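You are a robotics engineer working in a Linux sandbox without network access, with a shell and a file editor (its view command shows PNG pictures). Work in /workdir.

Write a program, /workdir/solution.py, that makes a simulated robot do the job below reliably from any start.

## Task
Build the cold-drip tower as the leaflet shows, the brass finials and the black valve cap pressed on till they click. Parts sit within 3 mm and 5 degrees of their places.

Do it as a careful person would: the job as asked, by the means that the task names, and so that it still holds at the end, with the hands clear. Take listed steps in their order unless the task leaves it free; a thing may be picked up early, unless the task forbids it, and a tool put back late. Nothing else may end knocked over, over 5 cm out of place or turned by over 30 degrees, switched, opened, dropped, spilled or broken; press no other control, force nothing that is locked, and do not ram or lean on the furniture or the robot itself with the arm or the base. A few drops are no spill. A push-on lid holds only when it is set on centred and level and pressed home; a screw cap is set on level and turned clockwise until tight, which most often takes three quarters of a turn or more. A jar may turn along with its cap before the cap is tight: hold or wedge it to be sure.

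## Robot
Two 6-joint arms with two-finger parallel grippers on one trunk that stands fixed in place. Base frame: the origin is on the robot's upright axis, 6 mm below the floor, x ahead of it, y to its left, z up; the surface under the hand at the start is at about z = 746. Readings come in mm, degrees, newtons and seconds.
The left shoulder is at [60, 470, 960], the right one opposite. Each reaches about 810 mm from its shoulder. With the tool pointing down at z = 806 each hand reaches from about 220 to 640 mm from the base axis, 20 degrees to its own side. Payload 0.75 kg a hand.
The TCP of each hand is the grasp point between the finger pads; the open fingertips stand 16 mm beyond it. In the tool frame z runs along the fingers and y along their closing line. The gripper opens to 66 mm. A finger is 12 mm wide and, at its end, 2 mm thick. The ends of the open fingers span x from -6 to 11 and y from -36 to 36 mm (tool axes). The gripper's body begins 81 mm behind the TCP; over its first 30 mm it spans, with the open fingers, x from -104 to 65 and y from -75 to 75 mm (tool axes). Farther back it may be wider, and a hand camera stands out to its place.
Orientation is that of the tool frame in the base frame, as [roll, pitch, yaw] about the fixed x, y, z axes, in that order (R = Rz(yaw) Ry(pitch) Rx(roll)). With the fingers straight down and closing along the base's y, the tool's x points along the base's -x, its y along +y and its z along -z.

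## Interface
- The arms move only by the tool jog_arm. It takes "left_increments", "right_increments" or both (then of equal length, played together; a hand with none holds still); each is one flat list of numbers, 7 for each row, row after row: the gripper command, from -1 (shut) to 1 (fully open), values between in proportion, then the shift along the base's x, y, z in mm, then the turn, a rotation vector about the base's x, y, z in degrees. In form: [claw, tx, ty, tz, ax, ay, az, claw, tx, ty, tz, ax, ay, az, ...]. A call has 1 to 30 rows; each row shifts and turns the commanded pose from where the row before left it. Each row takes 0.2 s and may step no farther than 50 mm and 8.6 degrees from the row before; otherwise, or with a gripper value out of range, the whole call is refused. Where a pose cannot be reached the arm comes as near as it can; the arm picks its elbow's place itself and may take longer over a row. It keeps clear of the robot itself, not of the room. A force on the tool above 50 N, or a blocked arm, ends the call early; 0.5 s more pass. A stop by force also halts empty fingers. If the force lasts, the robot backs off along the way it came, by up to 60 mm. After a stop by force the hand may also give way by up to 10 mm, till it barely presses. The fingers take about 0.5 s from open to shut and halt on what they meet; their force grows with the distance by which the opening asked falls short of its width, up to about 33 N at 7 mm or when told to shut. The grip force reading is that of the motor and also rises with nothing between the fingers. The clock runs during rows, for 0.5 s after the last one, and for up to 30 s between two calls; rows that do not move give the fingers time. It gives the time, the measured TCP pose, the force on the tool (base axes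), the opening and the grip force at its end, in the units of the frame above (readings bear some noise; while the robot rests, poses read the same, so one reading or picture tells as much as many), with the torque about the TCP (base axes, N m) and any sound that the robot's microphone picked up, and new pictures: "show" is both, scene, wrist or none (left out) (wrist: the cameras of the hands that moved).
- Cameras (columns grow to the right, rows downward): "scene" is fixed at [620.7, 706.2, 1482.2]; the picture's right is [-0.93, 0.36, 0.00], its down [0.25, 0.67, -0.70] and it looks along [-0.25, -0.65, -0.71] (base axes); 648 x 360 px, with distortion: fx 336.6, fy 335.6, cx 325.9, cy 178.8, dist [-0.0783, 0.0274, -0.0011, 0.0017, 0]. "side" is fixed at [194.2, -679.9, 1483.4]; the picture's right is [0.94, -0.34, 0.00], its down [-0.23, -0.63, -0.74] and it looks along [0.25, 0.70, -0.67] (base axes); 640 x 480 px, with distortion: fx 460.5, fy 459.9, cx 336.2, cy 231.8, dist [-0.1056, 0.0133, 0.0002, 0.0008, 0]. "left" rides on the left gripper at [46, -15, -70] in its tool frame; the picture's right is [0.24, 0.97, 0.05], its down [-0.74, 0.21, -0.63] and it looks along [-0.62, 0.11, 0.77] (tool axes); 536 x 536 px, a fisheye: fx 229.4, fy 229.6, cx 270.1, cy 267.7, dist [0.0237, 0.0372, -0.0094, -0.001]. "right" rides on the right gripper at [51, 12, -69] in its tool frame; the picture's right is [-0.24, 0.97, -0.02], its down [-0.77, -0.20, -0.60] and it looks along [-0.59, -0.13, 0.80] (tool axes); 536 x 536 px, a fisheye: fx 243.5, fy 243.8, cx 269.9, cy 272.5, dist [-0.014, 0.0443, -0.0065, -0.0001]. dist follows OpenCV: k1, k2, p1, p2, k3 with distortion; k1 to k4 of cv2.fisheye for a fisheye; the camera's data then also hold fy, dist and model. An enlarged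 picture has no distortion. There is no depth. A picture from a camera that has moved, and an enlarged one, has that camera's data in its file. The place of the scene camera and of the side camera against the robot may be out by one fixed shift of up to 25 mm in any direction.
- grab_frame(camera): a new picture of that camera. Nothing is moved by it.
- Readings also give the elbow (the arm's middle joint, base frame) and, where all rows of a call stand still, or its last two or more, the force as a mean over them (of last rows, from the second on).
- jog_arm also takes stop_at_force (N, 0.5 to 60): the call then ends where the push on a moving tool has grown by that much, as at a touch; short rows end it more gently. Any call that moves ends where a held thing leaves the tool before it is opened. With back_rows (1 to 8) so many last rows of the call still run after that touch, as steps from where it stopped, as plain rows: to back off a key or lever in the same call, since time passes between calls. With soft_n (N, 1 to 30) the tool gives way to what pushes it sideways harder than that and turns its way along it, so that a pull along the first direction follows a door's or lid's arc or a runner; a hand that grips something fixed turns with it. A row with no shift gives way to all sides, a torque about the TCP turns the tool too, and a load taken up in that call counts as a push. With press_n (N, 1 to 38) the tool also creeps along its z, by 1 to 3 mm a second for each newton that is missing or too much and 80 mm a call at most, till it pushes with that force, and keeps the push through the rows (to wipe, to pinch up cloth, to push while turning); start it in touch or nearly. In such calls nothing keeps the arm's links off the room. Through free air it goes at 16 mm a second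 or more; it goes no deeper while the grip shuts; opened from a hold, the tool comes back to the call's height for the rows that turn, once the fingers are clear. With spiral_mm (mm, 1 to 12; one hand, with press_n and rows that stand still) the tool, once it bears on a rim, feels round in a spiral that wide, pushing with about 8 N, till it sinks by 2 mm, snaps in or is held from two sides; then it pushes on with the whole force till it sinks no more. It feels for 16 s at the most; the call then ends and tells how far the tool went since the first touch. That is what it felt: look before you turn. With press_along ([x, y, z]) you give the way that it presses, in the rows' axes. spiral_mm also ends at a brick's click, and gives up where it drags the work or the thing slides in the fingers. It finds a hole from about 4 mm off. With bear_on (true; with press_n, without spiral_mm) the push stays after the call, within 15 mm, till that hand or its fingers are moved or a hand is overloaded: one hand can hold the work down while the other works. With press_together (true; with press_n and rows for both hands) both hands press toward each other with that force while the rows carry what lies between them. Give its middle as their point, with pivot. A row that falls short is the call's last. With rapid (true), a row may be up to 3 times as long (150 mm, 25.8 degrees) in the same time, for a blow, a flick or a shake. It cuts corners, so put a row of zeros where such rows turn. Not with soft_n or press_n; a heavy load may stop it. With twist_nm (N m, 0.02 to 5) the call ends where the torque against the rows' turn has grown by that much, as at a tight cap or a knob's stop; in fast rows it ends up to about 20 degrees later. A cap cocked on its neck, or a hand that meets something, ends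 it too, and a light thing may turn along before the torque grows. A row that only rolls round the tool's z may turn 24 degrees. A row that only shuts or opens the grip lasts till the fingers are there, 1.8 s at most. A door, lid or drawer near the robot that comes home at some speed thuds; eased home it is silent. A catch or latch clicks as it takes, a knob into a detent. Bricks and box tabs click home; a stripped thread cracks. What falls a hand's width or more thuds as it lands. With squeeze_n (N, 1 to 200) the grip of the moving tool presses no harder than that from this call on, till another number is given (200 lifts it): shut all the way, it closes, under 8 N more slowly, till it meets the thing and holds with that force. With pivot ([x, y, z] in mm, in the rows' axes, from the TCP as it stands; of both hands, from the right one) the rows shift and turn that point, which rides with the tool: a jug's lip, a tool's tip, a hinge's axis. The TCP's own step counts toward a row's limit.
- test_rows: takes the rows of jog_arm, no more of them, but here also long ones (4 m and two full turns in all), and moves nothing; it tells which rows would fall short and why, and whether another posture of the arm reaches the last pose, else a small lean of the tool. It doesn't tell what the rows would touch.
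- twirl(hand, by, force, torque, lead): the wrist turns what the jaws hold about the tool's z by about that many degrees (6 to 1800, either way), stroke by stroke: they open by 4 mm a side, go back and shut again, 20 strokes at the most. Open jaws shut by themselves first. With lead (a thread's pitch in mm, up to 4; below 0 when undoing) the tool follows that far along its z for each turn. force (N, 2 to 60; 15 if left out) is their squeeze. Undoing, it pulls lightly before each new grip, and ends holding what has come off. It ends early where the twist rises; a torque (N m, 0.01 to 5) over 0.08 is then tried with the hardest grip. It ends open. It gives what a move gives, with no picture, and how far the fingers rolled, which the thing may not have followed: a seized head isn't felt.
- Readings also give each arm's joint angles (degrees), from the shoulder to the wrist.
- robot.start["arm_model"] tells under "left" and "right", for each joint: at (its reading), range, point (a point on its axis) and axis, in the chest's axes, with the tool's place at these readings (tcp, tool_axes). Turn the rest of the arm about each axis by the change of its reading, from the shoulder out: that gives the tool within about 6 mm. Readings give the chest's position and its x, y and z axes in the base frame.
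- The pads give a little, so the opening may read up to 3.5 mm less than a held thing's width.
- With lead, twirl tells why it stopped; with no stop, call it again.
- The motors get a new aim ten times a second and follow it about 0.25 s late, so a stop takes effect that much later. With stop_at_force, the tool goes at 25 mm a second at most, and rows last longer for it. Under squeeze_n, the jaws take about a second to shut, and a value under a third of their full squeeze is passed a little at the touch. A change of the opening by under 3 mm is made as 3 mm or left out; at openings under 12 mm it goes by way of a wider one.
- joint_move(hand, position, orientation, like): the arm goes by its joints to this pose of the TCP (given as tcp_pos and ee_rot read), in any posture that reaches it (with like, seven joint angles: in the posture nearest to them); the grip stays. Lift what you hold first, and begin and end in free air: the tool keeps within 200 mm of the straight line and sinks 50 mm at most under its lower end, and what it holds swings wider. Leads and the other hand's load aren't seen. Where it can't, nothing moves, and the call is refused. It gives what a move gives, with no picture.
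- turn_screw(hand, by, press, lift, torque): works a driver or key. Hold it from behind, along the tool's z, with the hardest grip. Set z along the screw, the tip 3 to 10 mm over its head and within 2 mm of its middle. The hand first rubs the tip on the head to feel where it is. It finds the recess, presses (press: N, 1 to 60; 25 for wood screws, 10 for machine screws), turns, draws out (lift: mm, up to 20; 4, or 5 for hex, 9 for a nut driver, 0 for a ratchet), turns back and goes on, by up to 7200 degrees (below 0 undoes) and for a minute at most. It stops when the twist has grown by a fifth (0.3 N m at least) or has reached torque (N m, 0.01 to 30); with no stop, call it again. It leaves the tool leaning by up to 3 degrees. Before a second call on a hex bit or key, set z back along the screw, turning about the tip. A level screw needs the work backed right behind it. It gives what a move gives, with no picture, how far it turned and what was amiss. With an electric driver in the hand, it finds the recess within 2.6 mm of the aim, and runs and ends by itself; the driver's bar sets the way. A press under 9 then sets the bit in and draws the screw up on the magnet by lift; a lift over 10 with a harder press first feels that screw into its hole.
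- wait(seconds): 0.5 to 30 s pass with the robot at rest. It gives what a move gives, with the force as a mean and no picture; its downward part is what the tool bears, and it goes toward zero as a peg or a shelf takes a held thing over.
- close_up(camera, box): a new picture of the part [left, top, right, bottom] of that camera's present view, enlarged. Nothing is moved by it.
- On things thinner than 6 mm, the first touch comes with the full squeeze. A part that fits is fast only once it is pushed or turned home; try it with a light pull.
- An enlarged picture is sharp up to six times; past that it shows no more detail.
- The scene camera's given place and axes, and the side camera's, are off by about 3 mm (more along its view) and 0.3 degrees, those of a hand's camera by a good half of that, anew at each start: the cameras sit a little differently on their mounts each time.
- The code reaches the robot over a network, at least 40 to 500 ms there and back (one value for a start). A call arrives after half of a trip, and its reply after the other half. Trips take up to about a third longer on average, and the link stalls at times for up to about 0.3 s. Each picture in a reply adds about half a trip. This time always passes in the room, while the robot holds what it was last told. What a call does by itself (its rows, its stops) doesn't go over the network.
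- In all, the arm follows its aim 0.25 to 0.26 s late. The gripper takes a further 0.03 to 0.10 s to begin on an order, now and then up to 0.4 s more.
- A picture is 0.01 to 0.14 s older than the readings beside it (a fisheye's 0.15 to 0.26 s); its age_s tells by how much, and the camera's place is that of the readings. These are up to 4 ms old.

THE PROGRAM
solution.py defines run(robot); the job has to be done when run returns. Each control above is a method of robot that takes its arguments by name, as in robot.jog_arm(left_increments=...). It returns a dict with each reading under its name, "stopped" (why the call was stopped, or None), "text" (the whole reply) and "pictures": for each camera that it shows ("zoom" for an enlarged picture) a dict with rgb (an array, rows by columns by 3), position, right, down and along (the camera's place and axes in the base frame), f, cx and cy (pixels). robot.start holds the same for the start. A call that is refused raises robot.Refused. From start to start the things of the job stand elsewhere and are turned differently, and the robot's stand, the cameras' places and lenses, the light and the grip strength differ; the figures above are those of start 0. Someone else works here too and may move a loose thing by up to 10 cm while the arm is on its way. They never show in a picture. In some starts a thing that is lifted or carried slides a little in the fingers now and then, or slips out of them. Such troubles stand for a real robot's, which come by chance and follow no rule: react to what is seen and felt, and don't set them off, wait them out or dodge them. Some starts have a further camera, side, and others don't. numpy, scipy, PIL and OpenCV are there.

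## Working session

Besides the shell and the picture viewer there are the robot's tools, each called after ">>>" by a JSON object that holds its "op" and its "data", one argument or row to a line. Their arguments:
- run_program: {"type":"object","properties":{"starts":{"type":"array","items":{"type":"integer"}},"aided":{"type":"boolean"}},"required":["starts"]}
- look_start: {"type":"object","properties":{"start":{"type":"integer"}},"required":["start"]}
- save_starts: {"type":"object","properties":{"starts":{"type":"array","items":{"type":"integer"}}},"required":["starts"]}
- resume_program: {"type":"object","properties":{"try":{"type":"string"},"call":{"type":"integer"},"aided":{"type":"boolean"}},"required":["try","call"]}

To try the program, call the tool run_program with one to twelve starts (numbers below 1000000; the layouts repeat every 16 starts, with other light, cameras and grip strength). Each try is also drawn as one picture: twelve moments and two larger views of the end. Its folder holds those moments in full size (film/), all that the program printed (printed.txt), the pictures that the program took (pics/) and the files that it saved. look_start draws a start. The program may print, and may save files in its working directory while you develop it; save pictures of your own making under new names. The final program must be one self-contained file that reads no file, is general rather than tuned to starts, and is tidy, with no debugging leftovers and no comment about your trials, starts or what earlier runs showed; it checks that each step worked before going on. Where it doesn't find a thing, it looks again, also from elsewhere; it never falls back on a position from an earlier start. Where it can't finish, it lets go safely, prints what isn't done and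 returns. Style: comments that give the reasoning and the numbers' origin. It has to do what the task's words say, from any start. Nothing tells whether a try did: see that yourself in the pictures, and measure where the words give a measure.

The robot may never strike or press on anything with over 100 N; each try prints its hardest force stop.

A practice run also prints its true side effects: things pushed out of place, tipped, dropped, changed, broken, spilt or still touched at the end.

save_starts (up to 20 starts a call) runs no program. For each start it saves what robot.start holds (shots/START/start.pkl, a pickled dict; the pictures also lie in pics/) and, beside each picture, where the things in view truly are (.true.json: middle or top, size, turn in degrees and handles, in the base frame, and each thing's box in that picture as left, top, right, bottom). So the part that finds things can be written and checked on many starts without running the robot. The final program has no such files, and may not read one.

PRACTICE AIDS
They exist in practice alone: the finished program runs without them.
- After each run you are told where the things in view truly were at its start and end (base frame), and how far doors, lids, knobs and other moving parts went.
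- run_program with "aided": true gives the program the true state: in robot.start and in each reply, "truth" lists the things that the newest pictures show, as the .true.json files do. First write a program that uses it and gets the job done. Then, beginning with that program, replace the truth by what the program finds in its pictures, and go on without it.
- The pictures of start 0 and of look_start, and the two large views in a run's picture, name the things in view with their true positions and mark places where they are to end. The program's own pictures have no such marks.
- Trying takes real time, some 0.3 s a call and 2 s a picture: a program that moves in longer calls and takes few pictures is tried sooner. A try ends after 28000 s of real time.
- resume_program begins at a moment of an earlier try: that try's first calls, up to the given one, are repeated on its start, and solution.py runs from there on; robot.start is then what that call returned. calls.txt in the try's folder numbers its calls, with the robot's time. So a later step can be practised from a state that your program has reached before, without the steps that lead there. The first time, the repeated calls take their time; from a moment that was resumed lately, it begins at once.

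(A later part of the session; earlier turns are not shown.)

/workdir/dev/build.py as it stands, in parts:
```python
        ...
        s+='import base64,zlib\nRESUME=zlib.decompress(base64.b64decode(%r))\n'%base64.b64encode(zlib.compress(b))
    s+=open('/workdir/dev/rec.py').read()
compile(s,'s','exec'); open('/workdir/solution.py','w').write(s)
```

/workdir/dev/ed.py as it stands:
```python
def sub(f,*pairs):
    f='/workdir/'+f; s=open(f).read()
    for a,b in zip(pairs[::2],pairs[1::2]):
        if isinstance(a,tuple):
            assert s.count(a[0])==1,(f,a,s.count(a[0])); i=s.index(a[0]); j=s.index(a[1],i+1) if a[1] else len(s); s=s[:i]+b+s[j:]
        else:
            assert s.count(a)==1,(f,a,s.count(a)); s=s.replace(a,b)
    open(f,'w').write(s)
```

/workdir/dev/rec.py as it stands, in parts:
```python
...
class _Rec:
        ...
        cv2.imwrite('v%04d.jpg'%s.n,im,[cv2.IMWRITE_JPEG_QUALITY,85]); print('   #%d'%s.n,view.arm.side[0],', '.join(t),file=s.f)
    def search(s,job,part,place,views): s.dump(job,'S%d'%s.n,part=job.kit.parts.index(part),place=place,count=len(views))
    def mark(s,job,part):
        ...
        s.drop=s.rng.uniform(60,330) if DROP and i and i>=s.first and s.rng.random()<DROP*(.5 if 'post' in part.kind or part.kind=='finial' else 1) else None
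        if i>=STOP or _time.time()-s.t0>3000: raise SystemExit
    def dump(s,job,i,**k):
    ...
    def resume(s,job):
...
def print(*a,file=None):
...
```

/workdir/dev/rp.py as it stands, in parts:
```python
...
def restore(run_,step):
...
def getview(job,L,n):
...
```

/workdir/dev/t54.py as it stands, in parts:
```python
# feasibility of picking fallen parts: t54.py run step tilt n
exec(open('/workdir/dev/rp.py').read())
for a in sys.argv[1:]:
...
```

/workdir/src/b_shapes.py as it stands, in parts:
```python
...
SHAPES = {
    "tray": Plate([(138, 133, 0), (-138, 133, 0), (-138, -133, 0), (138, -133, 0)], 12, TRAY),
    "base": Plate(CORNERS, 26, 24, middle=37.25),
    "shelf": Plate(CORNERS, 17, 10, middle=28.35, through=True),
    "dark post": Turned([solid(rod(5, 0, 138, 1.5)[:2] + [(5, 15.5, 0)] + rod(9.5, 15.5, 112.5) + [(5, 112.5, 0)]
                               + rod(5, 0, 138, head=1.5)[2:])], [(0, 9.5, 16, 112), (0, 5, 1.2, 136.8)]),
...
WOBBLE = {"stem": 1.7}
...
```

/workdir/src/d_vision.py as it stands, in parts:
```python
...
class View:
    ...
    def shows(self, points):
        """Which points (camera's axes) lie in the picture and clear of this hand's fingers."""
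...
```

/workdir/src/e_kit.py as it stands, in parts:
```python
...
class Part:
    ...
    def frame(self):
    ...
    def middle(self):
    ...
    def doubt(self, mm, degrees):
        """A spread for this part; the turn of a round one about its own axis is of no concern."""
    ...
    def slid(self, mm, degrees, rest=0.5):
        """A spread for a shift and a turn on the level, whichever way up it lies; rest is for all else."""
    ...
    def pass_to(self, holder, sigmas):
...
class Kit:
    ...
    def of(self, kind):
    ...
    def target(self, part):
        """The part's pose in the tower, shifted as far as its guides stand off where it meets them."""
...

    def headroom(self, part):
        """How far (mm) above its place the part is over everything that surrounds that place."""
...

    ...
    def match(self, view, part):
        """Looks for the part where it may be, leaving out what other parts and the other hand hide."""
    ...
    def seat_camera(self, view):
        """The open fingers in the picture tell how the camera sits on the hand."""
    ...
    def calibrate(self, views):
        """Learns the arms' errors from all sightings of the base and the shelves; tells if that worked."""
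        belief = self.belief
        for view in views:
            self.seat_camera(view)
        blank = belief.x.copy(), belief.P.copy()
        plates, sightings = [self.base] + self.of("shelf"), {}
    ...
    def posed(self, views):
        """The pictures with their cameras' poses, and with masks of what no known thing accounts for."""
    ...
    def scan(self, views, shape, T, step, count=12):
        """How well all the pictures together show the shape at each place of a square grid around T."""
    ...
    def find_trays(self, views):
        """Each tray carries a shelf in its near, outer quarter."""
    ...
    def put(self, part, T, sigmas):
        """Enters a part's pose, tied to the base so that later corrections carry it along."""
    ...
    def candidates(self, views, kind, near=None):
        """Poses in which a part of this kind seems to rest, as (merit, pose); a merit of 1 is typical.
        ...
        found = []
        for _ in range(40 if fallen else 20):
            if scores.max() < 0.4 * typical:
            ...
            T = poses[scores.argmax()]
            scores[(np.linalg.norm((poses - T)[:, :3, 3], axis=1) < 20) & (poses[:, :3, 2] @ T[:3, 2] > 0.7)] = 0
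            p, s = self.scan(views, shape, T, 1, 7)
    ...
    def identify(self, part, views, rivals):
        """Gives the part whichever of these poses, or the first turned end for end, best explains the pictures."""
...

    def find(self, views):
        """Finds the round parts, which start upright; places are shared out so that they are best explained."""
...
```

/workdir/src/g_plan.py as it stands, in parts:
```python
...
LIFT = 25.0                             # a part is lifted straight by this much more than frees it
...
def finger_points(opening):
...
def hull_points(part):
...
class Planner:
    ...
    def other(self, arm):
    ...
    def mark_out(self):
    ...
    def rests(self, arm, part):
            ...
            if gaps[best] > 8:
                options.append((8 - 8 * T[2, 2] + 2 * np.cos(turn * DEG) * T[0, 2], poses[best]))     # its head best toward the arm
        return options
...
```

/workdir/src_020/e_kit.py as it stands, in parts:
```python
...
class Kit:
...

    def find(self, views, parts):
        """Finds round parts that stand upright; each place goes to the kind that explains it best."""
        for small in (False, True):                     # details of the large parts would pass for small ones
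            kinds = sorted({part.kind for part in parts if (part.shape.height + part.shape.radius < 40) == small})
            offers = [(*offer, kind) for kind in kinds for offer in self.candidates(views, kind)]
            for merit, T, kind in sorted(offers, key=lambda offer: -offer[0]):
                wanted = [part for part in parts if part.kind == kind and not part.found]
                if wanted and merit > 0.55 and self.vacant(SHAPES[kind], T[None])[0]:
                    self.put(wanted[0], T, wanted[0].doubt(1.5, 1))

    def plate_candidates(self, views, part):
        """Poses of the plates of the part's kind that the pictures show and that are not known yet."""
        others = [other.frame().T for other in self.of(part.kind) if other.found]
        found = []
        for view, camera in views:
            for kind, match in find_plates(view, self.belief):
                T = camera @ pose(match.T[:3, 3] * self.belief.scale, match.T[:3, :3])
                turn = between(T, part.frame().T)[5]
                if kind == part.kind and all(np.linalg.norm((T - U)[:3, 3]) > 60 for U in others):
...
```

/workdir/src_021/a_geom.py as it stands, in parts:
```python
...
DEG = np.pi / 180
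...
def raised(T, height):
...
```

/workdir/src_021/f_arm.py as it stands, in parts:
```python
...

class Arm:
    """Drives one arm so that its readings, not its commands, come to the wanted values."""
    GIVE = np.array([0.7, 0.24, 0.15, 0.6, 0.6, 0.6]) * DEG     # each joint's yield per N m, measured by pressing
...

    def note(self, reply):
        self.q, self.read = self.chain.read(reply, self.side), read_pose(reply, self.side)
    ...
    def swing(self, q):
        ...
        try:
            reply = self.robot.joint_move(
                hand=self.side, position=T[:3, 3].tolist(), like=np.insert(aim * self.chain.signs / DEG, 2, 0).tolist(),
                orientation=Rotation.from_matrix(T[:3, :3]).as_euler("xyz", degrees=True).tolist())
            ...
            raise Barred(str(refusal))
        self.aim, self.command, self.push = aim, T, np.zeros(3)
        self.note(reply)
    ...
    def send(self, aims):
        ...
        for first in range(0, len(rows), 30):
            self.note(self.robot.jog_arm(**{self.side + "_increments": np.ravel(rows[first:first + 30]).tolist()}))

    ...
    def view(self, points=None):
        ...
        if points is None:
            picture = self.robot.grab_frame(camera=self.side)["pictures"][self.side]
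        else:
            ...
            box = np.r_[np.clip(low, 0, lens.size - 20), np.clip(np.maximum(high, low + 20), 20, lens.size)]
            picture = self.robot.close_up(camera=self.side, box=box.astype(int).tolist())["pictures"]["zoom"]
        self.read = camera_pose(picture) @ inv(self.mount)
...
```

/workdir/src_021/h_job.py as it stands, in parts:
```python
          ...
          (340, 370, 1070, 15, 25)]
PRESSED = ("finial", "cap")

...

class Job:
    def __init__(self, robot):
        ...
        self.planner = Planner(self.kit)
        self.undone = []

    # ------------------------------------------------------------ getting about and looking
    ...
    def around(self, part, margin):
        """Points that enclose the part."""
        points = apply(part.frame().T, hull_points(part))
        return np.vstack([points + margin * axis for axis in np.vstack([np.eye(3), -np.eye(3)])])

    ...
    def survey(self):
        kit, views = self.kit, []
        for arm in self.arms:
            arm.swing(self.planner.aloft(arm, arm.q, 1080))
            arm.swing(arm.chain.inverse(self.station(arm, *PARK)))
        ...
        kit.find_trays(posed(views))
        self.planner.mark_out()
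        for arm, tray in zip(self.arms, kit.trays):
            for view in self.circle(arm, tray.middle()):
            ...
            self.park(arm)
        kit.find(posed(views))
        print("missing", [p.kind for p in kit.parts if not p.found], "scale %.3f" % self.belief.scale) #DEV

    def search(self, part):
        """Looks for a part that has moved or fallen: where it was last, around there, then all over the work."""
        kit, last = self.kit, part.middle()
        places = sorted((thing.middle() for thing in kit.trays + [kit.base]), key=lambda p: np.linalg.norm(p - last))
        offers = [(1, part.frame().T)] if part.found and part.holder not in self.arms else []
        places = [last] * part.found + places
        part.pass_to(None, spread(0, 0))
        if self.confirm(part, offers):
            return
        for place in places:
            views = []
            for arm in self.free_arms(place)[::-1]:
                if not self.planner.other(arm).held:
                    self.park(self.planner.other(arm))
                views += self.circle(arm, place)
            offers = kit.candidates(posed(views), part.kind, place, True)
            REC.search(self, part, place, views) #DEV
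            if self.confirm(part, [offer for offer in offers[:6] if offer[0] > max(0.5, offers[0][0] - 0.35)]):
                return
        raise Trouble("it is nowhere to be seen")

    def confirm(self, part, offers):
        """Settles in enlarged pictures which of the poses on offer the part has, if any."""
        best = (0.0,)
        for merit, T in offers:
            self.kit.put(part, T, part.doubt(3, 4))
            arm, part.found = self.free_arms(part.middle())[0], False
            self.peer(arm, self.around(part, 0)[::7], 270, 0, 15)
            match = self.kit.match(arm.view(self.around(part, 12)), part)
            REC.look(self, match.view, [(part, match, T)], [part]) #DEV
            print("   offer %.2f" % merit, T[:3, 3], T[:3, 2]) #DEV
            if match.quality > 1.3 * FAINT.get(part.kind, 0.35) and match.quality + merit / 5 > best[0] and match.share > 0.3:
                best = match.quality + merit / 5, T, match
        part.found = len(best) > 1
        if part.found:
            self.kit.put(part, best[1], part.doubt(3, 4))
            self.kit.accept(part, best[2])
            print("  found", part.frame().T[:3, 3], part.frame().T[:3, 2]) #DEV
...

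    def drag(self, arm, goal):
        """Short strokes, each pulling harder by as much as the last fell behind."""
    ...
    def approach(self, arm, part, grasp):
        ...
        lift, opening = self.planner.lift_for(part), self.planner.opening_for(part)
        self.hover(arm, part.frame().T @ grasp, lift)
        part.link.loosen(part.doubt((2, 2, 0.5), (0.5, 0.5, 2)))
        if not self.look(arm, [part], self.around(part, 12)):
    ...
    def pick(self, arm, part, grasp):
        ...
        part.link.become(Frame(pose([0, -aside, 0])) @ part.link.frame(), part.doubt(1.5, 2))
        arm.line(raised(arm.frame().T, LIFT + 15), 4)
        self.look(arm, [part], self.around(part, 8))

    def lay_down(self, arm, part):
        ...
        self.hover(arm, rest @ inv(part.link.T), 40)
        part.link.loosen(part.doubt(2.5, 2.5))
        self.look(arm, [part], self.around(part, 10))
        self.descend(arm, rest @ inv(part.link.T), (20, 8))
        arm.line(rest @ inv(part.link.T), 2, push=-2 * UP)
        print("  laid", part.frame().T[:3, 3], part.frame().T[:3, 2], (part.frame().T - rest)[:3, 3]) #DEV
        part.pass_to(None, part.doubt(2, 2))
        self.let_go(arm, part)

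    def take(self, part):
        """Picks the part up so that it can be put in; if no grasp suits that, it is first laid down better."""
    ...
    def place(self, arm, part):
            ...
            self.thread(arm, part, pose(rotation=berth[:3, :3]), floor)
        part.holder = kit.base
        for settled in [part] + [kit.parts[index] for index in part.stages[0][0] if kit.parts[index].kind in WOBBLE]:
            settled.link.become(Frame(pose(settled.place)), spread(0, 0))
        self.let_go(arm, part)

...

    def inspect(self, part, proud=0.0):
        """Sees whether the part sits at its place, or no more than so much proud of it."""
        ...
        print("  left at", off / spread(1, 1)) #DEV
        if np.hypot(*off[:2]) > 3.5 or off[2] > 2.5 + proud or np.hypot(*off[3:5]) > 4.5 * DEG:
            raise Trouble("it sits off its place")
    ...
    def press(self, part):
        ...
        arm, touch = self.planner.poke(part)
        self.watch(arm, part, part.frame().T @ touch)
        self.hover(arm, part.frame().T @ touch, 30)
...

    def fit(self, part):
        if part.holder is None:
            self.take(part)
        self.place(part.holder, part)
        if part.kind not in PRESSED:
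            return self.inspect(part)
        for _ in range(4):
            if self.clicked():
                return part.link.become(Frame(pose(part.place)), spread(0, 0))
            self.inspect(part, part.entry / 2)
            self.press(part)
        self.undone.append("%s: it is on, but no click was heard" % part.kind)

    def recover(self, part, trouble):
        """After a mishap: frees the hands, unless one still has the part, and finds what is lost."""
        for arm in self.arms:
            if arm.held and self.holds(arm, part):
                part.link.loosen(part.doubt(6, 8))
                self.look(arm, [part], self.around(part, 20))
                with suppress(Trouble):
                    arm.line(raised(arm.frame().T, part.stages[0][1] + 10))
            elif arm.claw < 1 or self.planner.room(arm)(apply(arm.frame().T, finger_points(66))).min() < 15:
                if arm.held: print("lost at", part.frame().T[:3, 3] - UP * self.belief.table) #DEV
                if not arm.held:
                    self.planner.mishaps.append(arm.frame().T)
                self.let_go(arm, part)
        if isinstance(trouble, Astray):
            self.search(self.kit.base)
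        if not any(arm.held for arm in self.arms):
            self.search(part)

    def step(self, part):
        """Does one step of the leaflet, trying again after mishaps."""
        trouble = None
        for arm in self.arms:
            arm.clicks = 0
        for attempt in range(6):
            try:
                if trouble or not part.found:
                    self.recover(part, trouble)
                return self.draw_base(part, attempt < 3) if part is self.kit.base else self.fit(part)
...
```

```bash
cd /workdir && python3 - <<'E'
import sys; sys.path.insert(0,'dev')
from ed import sub
sub('src/g_plan.py',"8 - 8 * T[2, 2] + 2 *","8 * (1 - T[2, 2]) ** 2 + 2 *")
sub('src/f_arm.py',
'''class Arm:
''','''class Lost(Trouble):
    """A part has been looked for everywhere in vain."""


class Arm:
''',
'''    def note(self, reply):''','''    def call(self, control, **arguments):
        try:
            return getattr(self.robot, control)(**arguments)
        except self.robot.Refused as refusal:
            raise Barred(str(refusal))

    def note(self, reply):''',
('        try:\n            reply = self.robot.joint_move(','        self.aim, self.command, self.push = aim, T'),
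'''        reply = self.call("joint_move", hand=self.side, position=T[:3, 3].tolist(),
                          orientation=Rotation.from_matrix(T[:3, :3]).as_euler("xyz", degrees=True).tolist(),
                          like=np.insert(aim * self.chain.signs / DEG, 2, 0).tolist())
''',
'self.robot.jog_arm(**{','self.call("jog_arm", **{',
'self.robot.grab_frame(camera=self.side)','self.call("grab_frame", camera=self.side)',
'self.robot.close_up(camera','self.call("close_up", camera')
sub('src/e_kit.py',
'''    def headroom(self''','''    def sits(self, part, proud):
        """Whether the part is at its place within the task's 3 mm and 5 degrees, but for standing so much proud."""
        T = inv(self.target(part)) @ part.frame().T
        yaw = wrap(np.arctan2(T[1, 0], T[0, 0]), 120 * DEG) * isinstance(part.shape, Plate)
        return np.hypot(*T[:2, 3]) < 3.5 and -4 < T[2, 3] < 2.5 + proud and min(T[2, 2], np.cos(yaw)) > np.cos(4.5 * DEG)

    def install(self, part):
        part.holder = self.base
        part.link.become(Frame(pose(part.place)), spread(0, 0))

    def headroom(self''',
'''        for view in views:
            self.seat_camera(view)
        blank''','''        blank''')
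sub('src/h_job.py',
('PRESSED = (','class Job:'),'''HAUNTS = [np.array([x, y, 0]) for x in (340, 590) for y in (-390, -130, 130, 390)]   # to search all within reach
PRESSED = ("finial", "cap")


def padded(points, margin):
    return np.vstack([points + margin * axis for axis in np.vstack([np.eye(3), -np.eye(3)])])


''',
"        self.undone = []\n","        self.tried, self.undone = [], []\n",
'''        points = apply(part.frame().T, hull_points(part))
        return np.vstack([points + margin * axis for axis in np.vstack([np.eye(3), -np.eye(3)])])''','''        return padded(apply(part.frame().T, hull_points(part)), margin)''',
('''        for arm in self.arms:
            for station in SURVEY:''','        self.planner.mark_out()\n        for arm, tray'),
'''        for change in np.outer((0, 1, -1), (35, -45, 15, -10, 4)):
            for arm, station in product(self.arms, SURVEY + change):
                arm.swing(arm.chain.inverse(self.station(arm, *station)))
                views.append(arm.view())
                kit.seat_camera(views[-1])
            blank = self.belief.x.copy(), self.belief.P.copy()
            if kit.calibrate(views):
                break
            self.belief.x, self.belief.P = blank
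        else:
            raise Lost("the base and the shelves are not all to be seen")
        kit.find_trays(kit.posed(views))
''',
"kit.find(posed(views))","kit.find(kit.posed(views))",
('    def search(self','    def drag(self'),'''    def search(self, part):
        """Looks for a part that has moved or fallen: where it was last, around there, then all over the work."""
        kit, last, guesses = self.kit, part.middle(), [part.frame().T] * part.found
        places = [last] * part.found + sorted(HAUNTS, key=lambda place: np.hypot(*(place - last)[:2]))
        if part.holder in self.arms:
            guesses = [T for T in (part.taken_from, kit.target(part), raised(kit.target(part), part.entry))
                       if np.hypot(*(T - guesses[0])[:2, 3]) < 15]
        if self.confirm(part, guesses):
            return
        for place in places:
            views = []
            for arm in self.free_arms(place)[::-1]:
                if not self.planner.other(arm).held:
                    self.park(self.planner.other(arm))
                views += self.circle(arm, place)
            offers = kit.candidates(kit.posed(views), part.kind, place)
            REC.search(self, part, place, views) #DEV
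            if self.confirm(part, [T for merit, T in offers[:12] if merit > max(0.5, offers[0][0] - 0.4)]):
                return
        raise Lost("it is nowhere to be seen")

    def confirm(self, part, offers):
        """Settles, in enlarged pictures from two sides, which of the poses on offer the part has, if any."""
        offers, part.found = np.array(offers), False
        for _ in range(4):
            if part.found or not len(offers):
                break
            middles = offers[:, :3, 3] + offers[:, :3, 2] * part.shape.height / 2
            close = np.linalg.norm(middles - middles[0], axis=1) < 30
            arm, hull = self.free_arms(middles[0])[0], apply(offers[0], hull_points(part))
            views = [arm.view(padded(hull, 16)) for turn in (55, -55) if self.peer(arm, hull, 250, turn, 25)]
            self.kit.identify(part, views, list(offers[close][:4]))
            REC.identified(self, part, views, offers[0]) #DEV
            offers = offers[~close]
        return part.found

''',
'''        self.hover(arm, part.frame().T @ grasp, lift)
        part.link.loosen(part.doubt((2, 2, 0.5), (0.5, 0.5, 2)))''','''        self.tried = [part.frame().T @ grasp]
        self.hover(arm, part.frame().T @ grasp, lift)
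        part.link.loosen(part.slid(1.5, 1.5))''',
'''        arm.line(raised(arm.frame().T, LIFT + 15), 4)
        self.look(arm, [part], self.around(part, 8))
''','''        down = arm.frame().T
        arm.line(raised(down, LIFT + 15), 4)
        if not (self.in_hand(arm, part, 0) or self.in_hand(arm, part, 7)):
            arm.line(down, 3, push=0 * UP)
            part.pass_to(None, spread(0, 0))
            self.let_go(arm, part)
            raise Trouble("what the fingers got does not look like it")

    def in_hand(self, arm, part, doubt):
        """Looks at the held part, allowing that it has slid by so many mm and degrees; tells if it shows."""
        part.link.loosen(part.doubt(doubt, doubt))
        return self.look(arm, [part], self.around(part, 8 + 1.5 * doubt))
''',
'''        part.link.loosen(part.doubt(2.5, 2.5))
        self.look(arm, [part], self.around(part, 10))
''','''        self.in_hand(arm, part, 2.5)
''',
"part.pass_to(None, part.doubt(2, 2))","part.pass_to(None, part.doubt(2, 3))",
('        part.holder = kit.base\n','        self.let_go(arm, part)\n\n    def thread'),
'''        for settled in [part] + [kit.parts[index] for index in part.stages[0][0] if kit.parts[index].kind in WOBBLE]:
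            kit.install(settled)
''',
"def inspect(self, part, proud=0.0):","def inspect(self, part, proud):",
"        if np.hypot(*off[:2]) > 3.5 or off[2] > 2.5 + proud or np.hypot(*off[3:5]) > 4.5 * DEG:","        if not self.kit.sits(part, proud):",
'''        self.watch(arm, part, part.frame().T @ touch)''','''        self.tried = [part.frame().T @ touch]
        self.watch(arm, part, part.frame().T @ touch)''',
('    def fit(self',None),'''    def fit(self, part):
        proud = part.entry / 2 if part.kind in PRESSED else 0
        if part.holder is None and self.kit.sits(part, proud):
            self.kit.install(part)
        if part.holder is None:
            self.take(part)
        if part.holder in self.arms:
            self.place(part.holder, part)
        if not proud:
            return self.inspect(part, 0)
        for _ in range(4):
            if self.clicked():
                return self.kit.install(part)
            self.inspect(part, proud)
            self.press(part)
        if not self.clicked():
            self.undone.append("a %s is on, but was not heard to click" % part.kind)

    def back_off(self, part):
        """Lifts the hands out of the work; only one that still has the part stays shut."""
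        for arm in self.arms:
            if arm.held and self.holds(arm, part):
                self.in_hand(arm, part, 7)
                with suppress(Trouble):
                    arm.line(raised(arm.frame().T, part.stages[0][1] + 10))
            elif arm.claw < 1 or self.planner.room(arm)(apply(arm.frame().T, finger_points(66))).min() < 15:
                if arm.held: print("lost at", part.frame().T[:3, 3] - UP * self.belief.table) #DEV
                self.let_go(arm, part)

    def recover(self, part, trouble):
        """After a mishap, finds what is lost. If the part lies as it did, the next try is to be made another way."""
        self.back_off(part)
        if isinstance(trouble, Astray):
            self.search(self.kit.base)
        if not any(arm.held for arm in self.arms):
            before = part.middle()
            self.search(part)
            if np.linalg.norm(part.middle() - before) < 8:
                self.planner.mishaps += self.tried

    def step(self, part):
        """Does one step of the leaflet, trying again after mishaps."""
        trouble, self.planner.mishaps = None, []
        for arm in self.arms:
            arm.clicks = 0
        for attempt in range(8):
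            try:
                if trouble or not part.found:
                    self.recover(part, trouble)
                return self.draw_base(part, attempt < 3) if part is self.kit.base else self.fit(part)
            except Trouble as latest:
                trouble = latest
                print("TROUBLE", part.kind, trouble, REC.n) #DEV
                if "no hand" in str(trouble) and attempt > 1: break #DEV
                if isinstance(trouble, Lost):
                    break
        raise trouble

    def build(self):
        if self.kit.base.found: self.survey = self.draw_base = lambda *a: 0 #DEV
        left = list(self.kit.parts)
        left = [part for part in left if part.holder is not self.kit.base] #DEV
        try:
            self.survey()
            while left:
                REC.mark(self, left[0]) #DEV
                self.step(left[0])
                left.pop(0)
        except Trouble as trouble:
            self.undone += ["%s (%s)" % (left[0].kind, trouble)] + [part.kind for part in left[1:]]
            with suppress(Trouble):
                self.back_off(left[0])
                if any(arm.held for arm in self.arms):
                    self.lay_down(left[0].holder, left[0])
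        for arm in self.arms:
            with suppress(Trouble):
                self.park(arm)


def run(robot):
    job = Job(robot)
    job = REC.resume(job) #DEV
    job.build()
    print("Not done: " + ", ".join(job.undone) if job.undone else "The tower is built.")
    _print(job.undone[:1]) #DEV
''')
sub('dev/rec.py',"    def search(s,job","""    def offer(s,T,p,m,l): s.ev=getattr(s,'ev',[])+['%d'%(100*l[0]/max(l[1],1))]
    def identified(s,job,part,views,T):
        print('   offer',T[:3,3],T[:3,2],*getattr(s,'ev',[])); s.ev=[]; n=s.n
        for i,v in enumerate(views):
            s.n=n-len(views)+1+i
            if part.found: s.look(job,v,[(part,job.kit.match(v,part),T)],[part])
            else: cv2.imwrite('v%04d.jpg'%s.n,np.clip(v.colour[:,:,::-1],0,255).astype(np.uint8))
        if part.found: print('  found',part.frame().T[:3,3],part.frame().T[:3,2])
    def search(s,job""","s.t0>3000","s.t0>4200")
E
cat dev/t17.py dev/t12.py dev/t20.py
```

```text
exec(open('/workdir/dev/t12.py').read().split("if __name__")[0])
for st in map(int,sys.argv[1:]):
    ok,K,V,tr,res,X=survey(st); B=K.belief; t0=time.time(); K.find_trays([(v,v.camera().T) for v in V]); R=[p for p in K.parts if p.kind in LOOKS]; miss=K.find(V,R); o=[]
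    for kind in LOOKS:
        s=kind[:4]
        for p in K.of(kind):
            if not p.found: s+=' MISS'; continue
            d=min([np.linalg.norm(T[:3,3]-p.frame().T[:3,3]) for k,T in tr if k==kind]+([0] if kind in('cap','finial') else [])); s+=' %d%s'%(100*p.merit,'!%d'%d if d>5 else '')
        nx=max([m for m,pl,k in K.offers if k==kind and all(np.linalg.norm((pl-p.frame().T[:3,3])[:2])>p.shape.radius+.6*SHAPES[k].radius for p in K.parts if p.found)]+[0]); o.append(s+'/%d'%(100*nx))
    print(st,'%.0fs'%(time.time()-t0),', '.join(o))
exec(open('/workdir/dev/off.py').read())
def survey(st):
    L=load(f'010_start{st}'); B=Belief(); A={k:FakeArm(B,L[0][2],k) for k in('left','right')}; V=[]
    for n,k,r in L[1:]:
        for a in A.values(): a.note(r)
        V+=[View(p,A[c]) for c,p in r['pictures'].items() if c in A]
    del V[5]
    K=Kit(B,list(A.values())); ok=K.calibrate(V); tr=truths(L,SC[st])
    pl=[p for p in K.parts if p.found]
    E=np.array([p.frame().T[:3,3] for p in pl]); G=np.array([min((T[:3,3] for k,T in tr if k==p.kind),key=lambda x:np.linalg.norm(x-e)) for p,e in zip(pl,E)])
    a=np.angle((((E-E.mean(0))@[1,1j,0])*np.conj((G-G.mean(0))@[1,1j,0])).sum()); X=pose(E.mean(0),rot(UP*a))@pose(-G.mean(0))
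    return ok,K,V,[(k,X@T) for k,T in tr],E-apply(X,G),X
if __name__=='__main__':
  ims=[]
  for st in map(int,sys.argv[1:]):
    t0=time.time(); ok,K,V,tr,res,X=survey(st); B=K.belief; sd=np.sqrt(np.diag(B.P))
    print(st,ok,'%.0fs'%(time.time()-t0),'scale %.3f (%.3f) sd %.3f'%(B.scale,SC[st],sd[0]),'res',np.abs(res).max(0),'shift',apply(X,[480,0,750])-[480,0,750],*[f'{a.side[0]} mount {B.x[a.calibration.mount.slot][:3]} sd {sd[a.calibration.mount.slot][:3]}' for a in K.arms])
    g=np.stack(np.meshgrid(np.arange(850,130,-1.5),np.arange(700,-700,-1.5),indexing='ij'),-1); g=np.dstack([g,np.full(g.shape[:2],B.table+16*B.scale)]); S=[]
    for v in V:
        c=apply(inv(v.camera().T),g); im=sample(v.colour,v.lens.project(c)); im[~v.shows(c.reshape(-1,3)).reshape(g.shape[:2])]=np.nan; S.append(im)
    ims.append(np.nan_to_num(np.nanmedian(S,0)).astype(np.uint8)[:,:,::-1])
  mont(ims,2,'out/m.png',1)
exec(open('/workdir/dev/off.py').read())
def kit(st,cls=None):
    d=pickle.load(open(f'/workdir/dev/kit{st}.pkl','rb')); B=Belief(); A=[FakeArm(B,d['start'],k) if cls is None else cls(d['start'],k,B) for k in('left','right')]; K=Kit(B,A); B.x,B.P=d['x'],d['P']
    for p,(f,a) in zip(K.parts+K.trays,d['parts']): p.found,p.link.anchor=f,a
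    return K
def plan_view(K,marks=()):
    im=np.full((330,600,3),255,np.uint8); px=lambda P:np.round(np.c_[300-P[:,1]/2.5,330-P[:,0]/2.5]).astype(np.int32)
    for p in K.trays+K.parts:
        if not p.found: continue
        o=p.shape.outline(5)[0] if isinstance(p.shape,Plate) else ring_points(p.shape.radius,0,3)[0]
        P=px(apply(p.frame().T,o*K.belief.scale)); cv2.polylines(im,[cv2.convexHull(P)],True,(0,0,0),1,cv2.LINE_AA)
        if p.kind!='tray': cv2.putText(im,p.kind[:3],tuple(P.mean(0).astype(int).tolist()),0,.35,(200,0,0))
    for a in K.arms: cv2.circle(im,tuple(px(a.chain.shoulder[None])[0].tolist()),int(640/2.5),(0,0,255),1)
    for m in marks: cv2.circle(im,tuple(px(m[None])[0].tolist()),3,(0,160,0),-1)
    return im
if __name__=='__main__':
    mont([plan_view(kit(s))[20:270,40:560] for s in range(16)],3,'out/m.png',1)
```

```bash
cd /workdir && python3 - <<'E'
import sys; sys.path.insert(0,'dev')
from ed import sub
sub('src/h_job.py',"        if part.holder in self.arms:\n            guesses","        if part.found and part.holder in self.arms:\n            guesses")
E
cat > dev/t55.py <<'E'
# re-run the first find on recorded surveys; prints weakest merits and differences
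exec(open('/workdir/dev/rp.py').read())
for r in sys.argv[1:]:
    job,L=restore(r,0); K=job.kit; x,P=job.belief.x.copy(),job.belief.P.copy(); N=job.n; job.n=0; t=time.time()
    V=[getview(job,L,n) for n in range(N+1) if L[n][0]=='grab_frame']; job.belief.x,job.belief.P=x,P
    old=[(p.kind,p.frame().T[:3,3]) for p in K.parts if p.found]
    for p in K.parts: p.found=isinstance(p.shape,Plate)
    off={}; c=K.candidates
    def cand(v,k): off[k]=c(v,k); return off[k]
    K.candidates=cand; K.find(K.posed(V)); o=[]
    for k in off:
        ps=[p for p in K.of(k) if p.found]; m=min([max(m for m,T in off[k] if np.linalg.norm((T-p.frame().T)[:3,3])<1) for p in ps]+[9])
        nx=max([m for m,T in off[k] if all(np.hypot(*(T-p.frame().T)[:2,3])>p.shape.radius+.6*SHAPES[k].radius for p in K.parts if p.found)]+[0])
        d=max([min(np.linalg.norm(q-p.frame().T[:3,3]) for kk,q in old if kk==k) for p in ps]+[0])
        if len(ps)<len(K.of(k)) or d>3 or m<.7 or m-nx<.2: o.append('%s %d/%d%s%s'%(k[:4],100*m,100*nx,' d%d'%d if d>3 else '',' MISS'*(len(ps)<len(K.of(k)))))
    print(r,'%.0fs'%(time.time()-t),*o,sep=', ',flush=True)
E
ls -d runs/019* runs/020* runs/018* | tr '\n' ' '; (python3 dev/t55.py 021_start{1,4,5,6,7,8,9,10} > out/a.txt 2>&1 & python3 dev/t55.py 021_start{11,14} $(cd runs; ls -d 020*) > out/b.txt 2>&1; wait); cat out/a.txt out/b.txt
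```

```text
runs/018_start13 runs/019_start13 runs/020_start0 runs/020_start10 runs/020_start13 runs/020_start2 runs/020_start28 runs/020_start3 021_start1, 25s
021_start4, 28s
021_start5, 27s
021_start6, 29s
021_start7, 24s
021_start8, 25s
021_start9, 25s
021_start10, 35s, pale 99/80
021_start11, 29s, pale 108/54 MISS
021_start14, 27s
020_start0, 22s
020_start10, 32s
020_start13, 20s
020_start2, 30s, tank 83/33 d120
020_start28, 26s
020_start3, 26s, pale 91/74
```

```bash
cd /workdir && cat >> dev/t55.py <<'E'
    if os.environ.get('K'):
        k=os.environ['K']; print('old',[q for kk,q in old if kk==k]); print('true',{tuple(t['centre']) for e in L[:N] for t in e[2].get('truth',[]) if NAMES.get(t['name'])==k})
        for m,T in off[k][:5]: print('%.2f'%m,T[:3,3],[x[2:] for x in K.dbg if (x[1]==T[:3,3]).all()][0])
E
(K="pale post" python3 dev/t55.py 021_start11 > out/a.txt &  K=tank python3 dev/t55.py 020_start2 > out/b.txt; wait); cat out/a.txt out/b.txt
```

```text
021_start11, 30s, pale 108/54 MISS
old [array([579.5 , 414.5 , 751.92]), array([580.5 , 353.5 , 751.92]), array([582.5 , 296.5 , 751.92])]
true {(579.0, 351.0, 815.0), (581.0, 294.0, 815.0), (579.0, 412.0, 815.0)}
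1.12 [579.5  414.5  751.97] (np.float64(0.45391120374165067), array([ 0.19, -0.06, -0.05], dtype=float32))
1.08 [580.5  353.5  751.97] (np.float64(0.4372766833054877), array([ 0.05, -0.02,  0.02], dtype=float32))
0.54 [608.5  431.5  751.97] (np.float64(0.26223057818748674), array([-0.15,  0.02,  0.07], dtype=float32))
0.48 [640.5  356.5  751.97] (np.float64(0.26444314318125434), array([-0.18,  0.06,  0.09], dtype=float32))
0.46 [579.5  374.5  751.97] (np.float64(0.2656872884847881), array([-0.23,  0.05,  0.12], dtype=float32))
020_start2, 33s, tank 83/33 d120
old [array([458.5 , -79.5 , 751.21])]
true {(574.0, -104.0, 798.0)}
0.93 [458.5  -79.5  751.05] (np.float64(0.30955203339502263), array([-0.05, -0.08, -0.13], dtype=float32))
0.84 [ 576.5  -101.5   751.05] (np.float64(0.26845105620317977), array([ 0.13, -0.11, -0.14], dtype=float32))
0.61 [ 335.5  -125.5   751.05] (np.float64(0.23920663412314794), array([-0.04,  0.02, -0.02], dtype=float32))
0.33 [363.5  635.5  734.08] (np.float64(0.27198048307152933), array([ 0.34, -0.18, -0.35], dtype=float32))
0.26 [ 614.5  -314.5   751.05] (np.float64(0.2679147739125013), array([-0.14,  0.06,  0.33], dtype=float32))
```

```bash
cd /workdir && cat >> dev/t55.py <<'E'
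        for x in K.dbg:
            if x[0]==k and abs(x[1][1]-296)<25 and abs(x[1][0]-582)<25: print(x)
        print([round(x[2],2) for x in K.dbg if x[0]==k][-1]); W=K.posed(V)
        T=pose([582.5,296.5,752]); print(K.scan(W,SHAPES[k],T,1,7)[1].max())
E
K="pale post" python3 dev/t55.py 021_start11 | tail -4
```

```text
0.46 [579.5  374.5  751.97] (np.float64(0.2656872884847881), array([-0.23,  0.05,  0.12], dtype=float32))
('pale post', array([571.5 , 279.5 , 751.97]), np.float64(0.364490028835338), array([-0.36,  0.15,  0.33], dtype=float32))
0.27
0.30637155958715634
```

```bash
cd /workdir && python3 - <<'E'
import sys; sys.path.insert(0,'dev')
from ed import sub
sub('src/e_kit.py',"range(40 if fallen else 20)","range(60 if fallen else 35)","[:, :3, 3], axis=1) < 20)","[:, :3, 3], axis=1) < 12)",
('    def find(self, views)',None),'''    def find(self, views, parts):
        """Finds round parts that stand upright; places are shared out so that they are best explained."""
        offers = [(*offer, kind) for kind in {part.kind for part in parts} for offer in self.candidates(views, kind)]
        places = []
        for merit, T, kind in sorted(offers, key=lambda offer: -offer[0]):
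            near = [claims for U, radius, claims in places if np.linalg.norm((T - U)[:2, 3]) < 1.2 * radius + 8]
            if near:
                near[0].setdefault(kind, (merit, T))
            else:
                places.append((T, SHAPES[kind].radius, {kind: (merit, T)}))
        gains = np.reshape([max(claims.get(part.kind, [0])[0] - 0.55, 0) for part in parts for _, _, claims in places],
                           (len(parts), len(places)))
        for row, column in zip(*linear_sum_assignment(gains, maximize=True)):
            if gains[row, column]:
                self.put(parts[row], places[column][2][parts[row].kind][1], parts[row].doubt(1.5, 1))


''')
sub('src/h_job.py',"        kit.find(kit.posed(views))\n",'''        for least in (40, 0):                           # large parts first, whose details would pass for small ones
            kit.find(kit.posed(views), [part for part in kit.parts
                                        if not part.found and part.shape.height + part.shape.radius > least])
''','''self.belief.scale) #DEV

    def search''','''self.belief.scale) #DEV
        for part in kit.parts:
            if not part.found:
                self.search(part)

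    def search''',
'''        kit, last, guesses = self.kit, part.middle(), [part.frame().T] * part.found
        places = [last] * part.found + sorted''','''        kit, guesses = self.kit, [part.frame().T] * part.found
        last = next(other for other in [part] + kit.of(part.kind) + kit.trays if other.found).middle()
        places = [last] + sorted''')
sub('dev/t55.py',"K.find(K.posed(V));","[K.find(K.posed(V),[p for p in K.parts if not p.found and p.shape.height+p.shape.radius>l]) for l in (40,0)];")
E
(python3 dev/t55.py 021_start{1,4,5,6,7,8,9,10} > out/a.txt 2>&1 & python3 dev/t55.py 021_start{11,14} $(cd runs; ls -d 020*) > out/b.txt 2>&1; wait); cat out/a.txt out/b.txt | paste - - - -; python3 dev/build.py
```

```text
021_start1, 28s	021_start4, 32s	021_start5, 30s	021_start6, 31s, pale 106/89
021_start7, 26s	021_start8, 26s	021_start9, 28s	021_start10, 36s, pale 99/80
021_start11, 31s	021_start14, 29s	020_start0, 25s	020_start10, 35s
020_start13, 21s	020_start2, 31s, tank 83/33 d120	020_start28, 28s, pale 94/79	020_start3, 26s, pale 91/74
```

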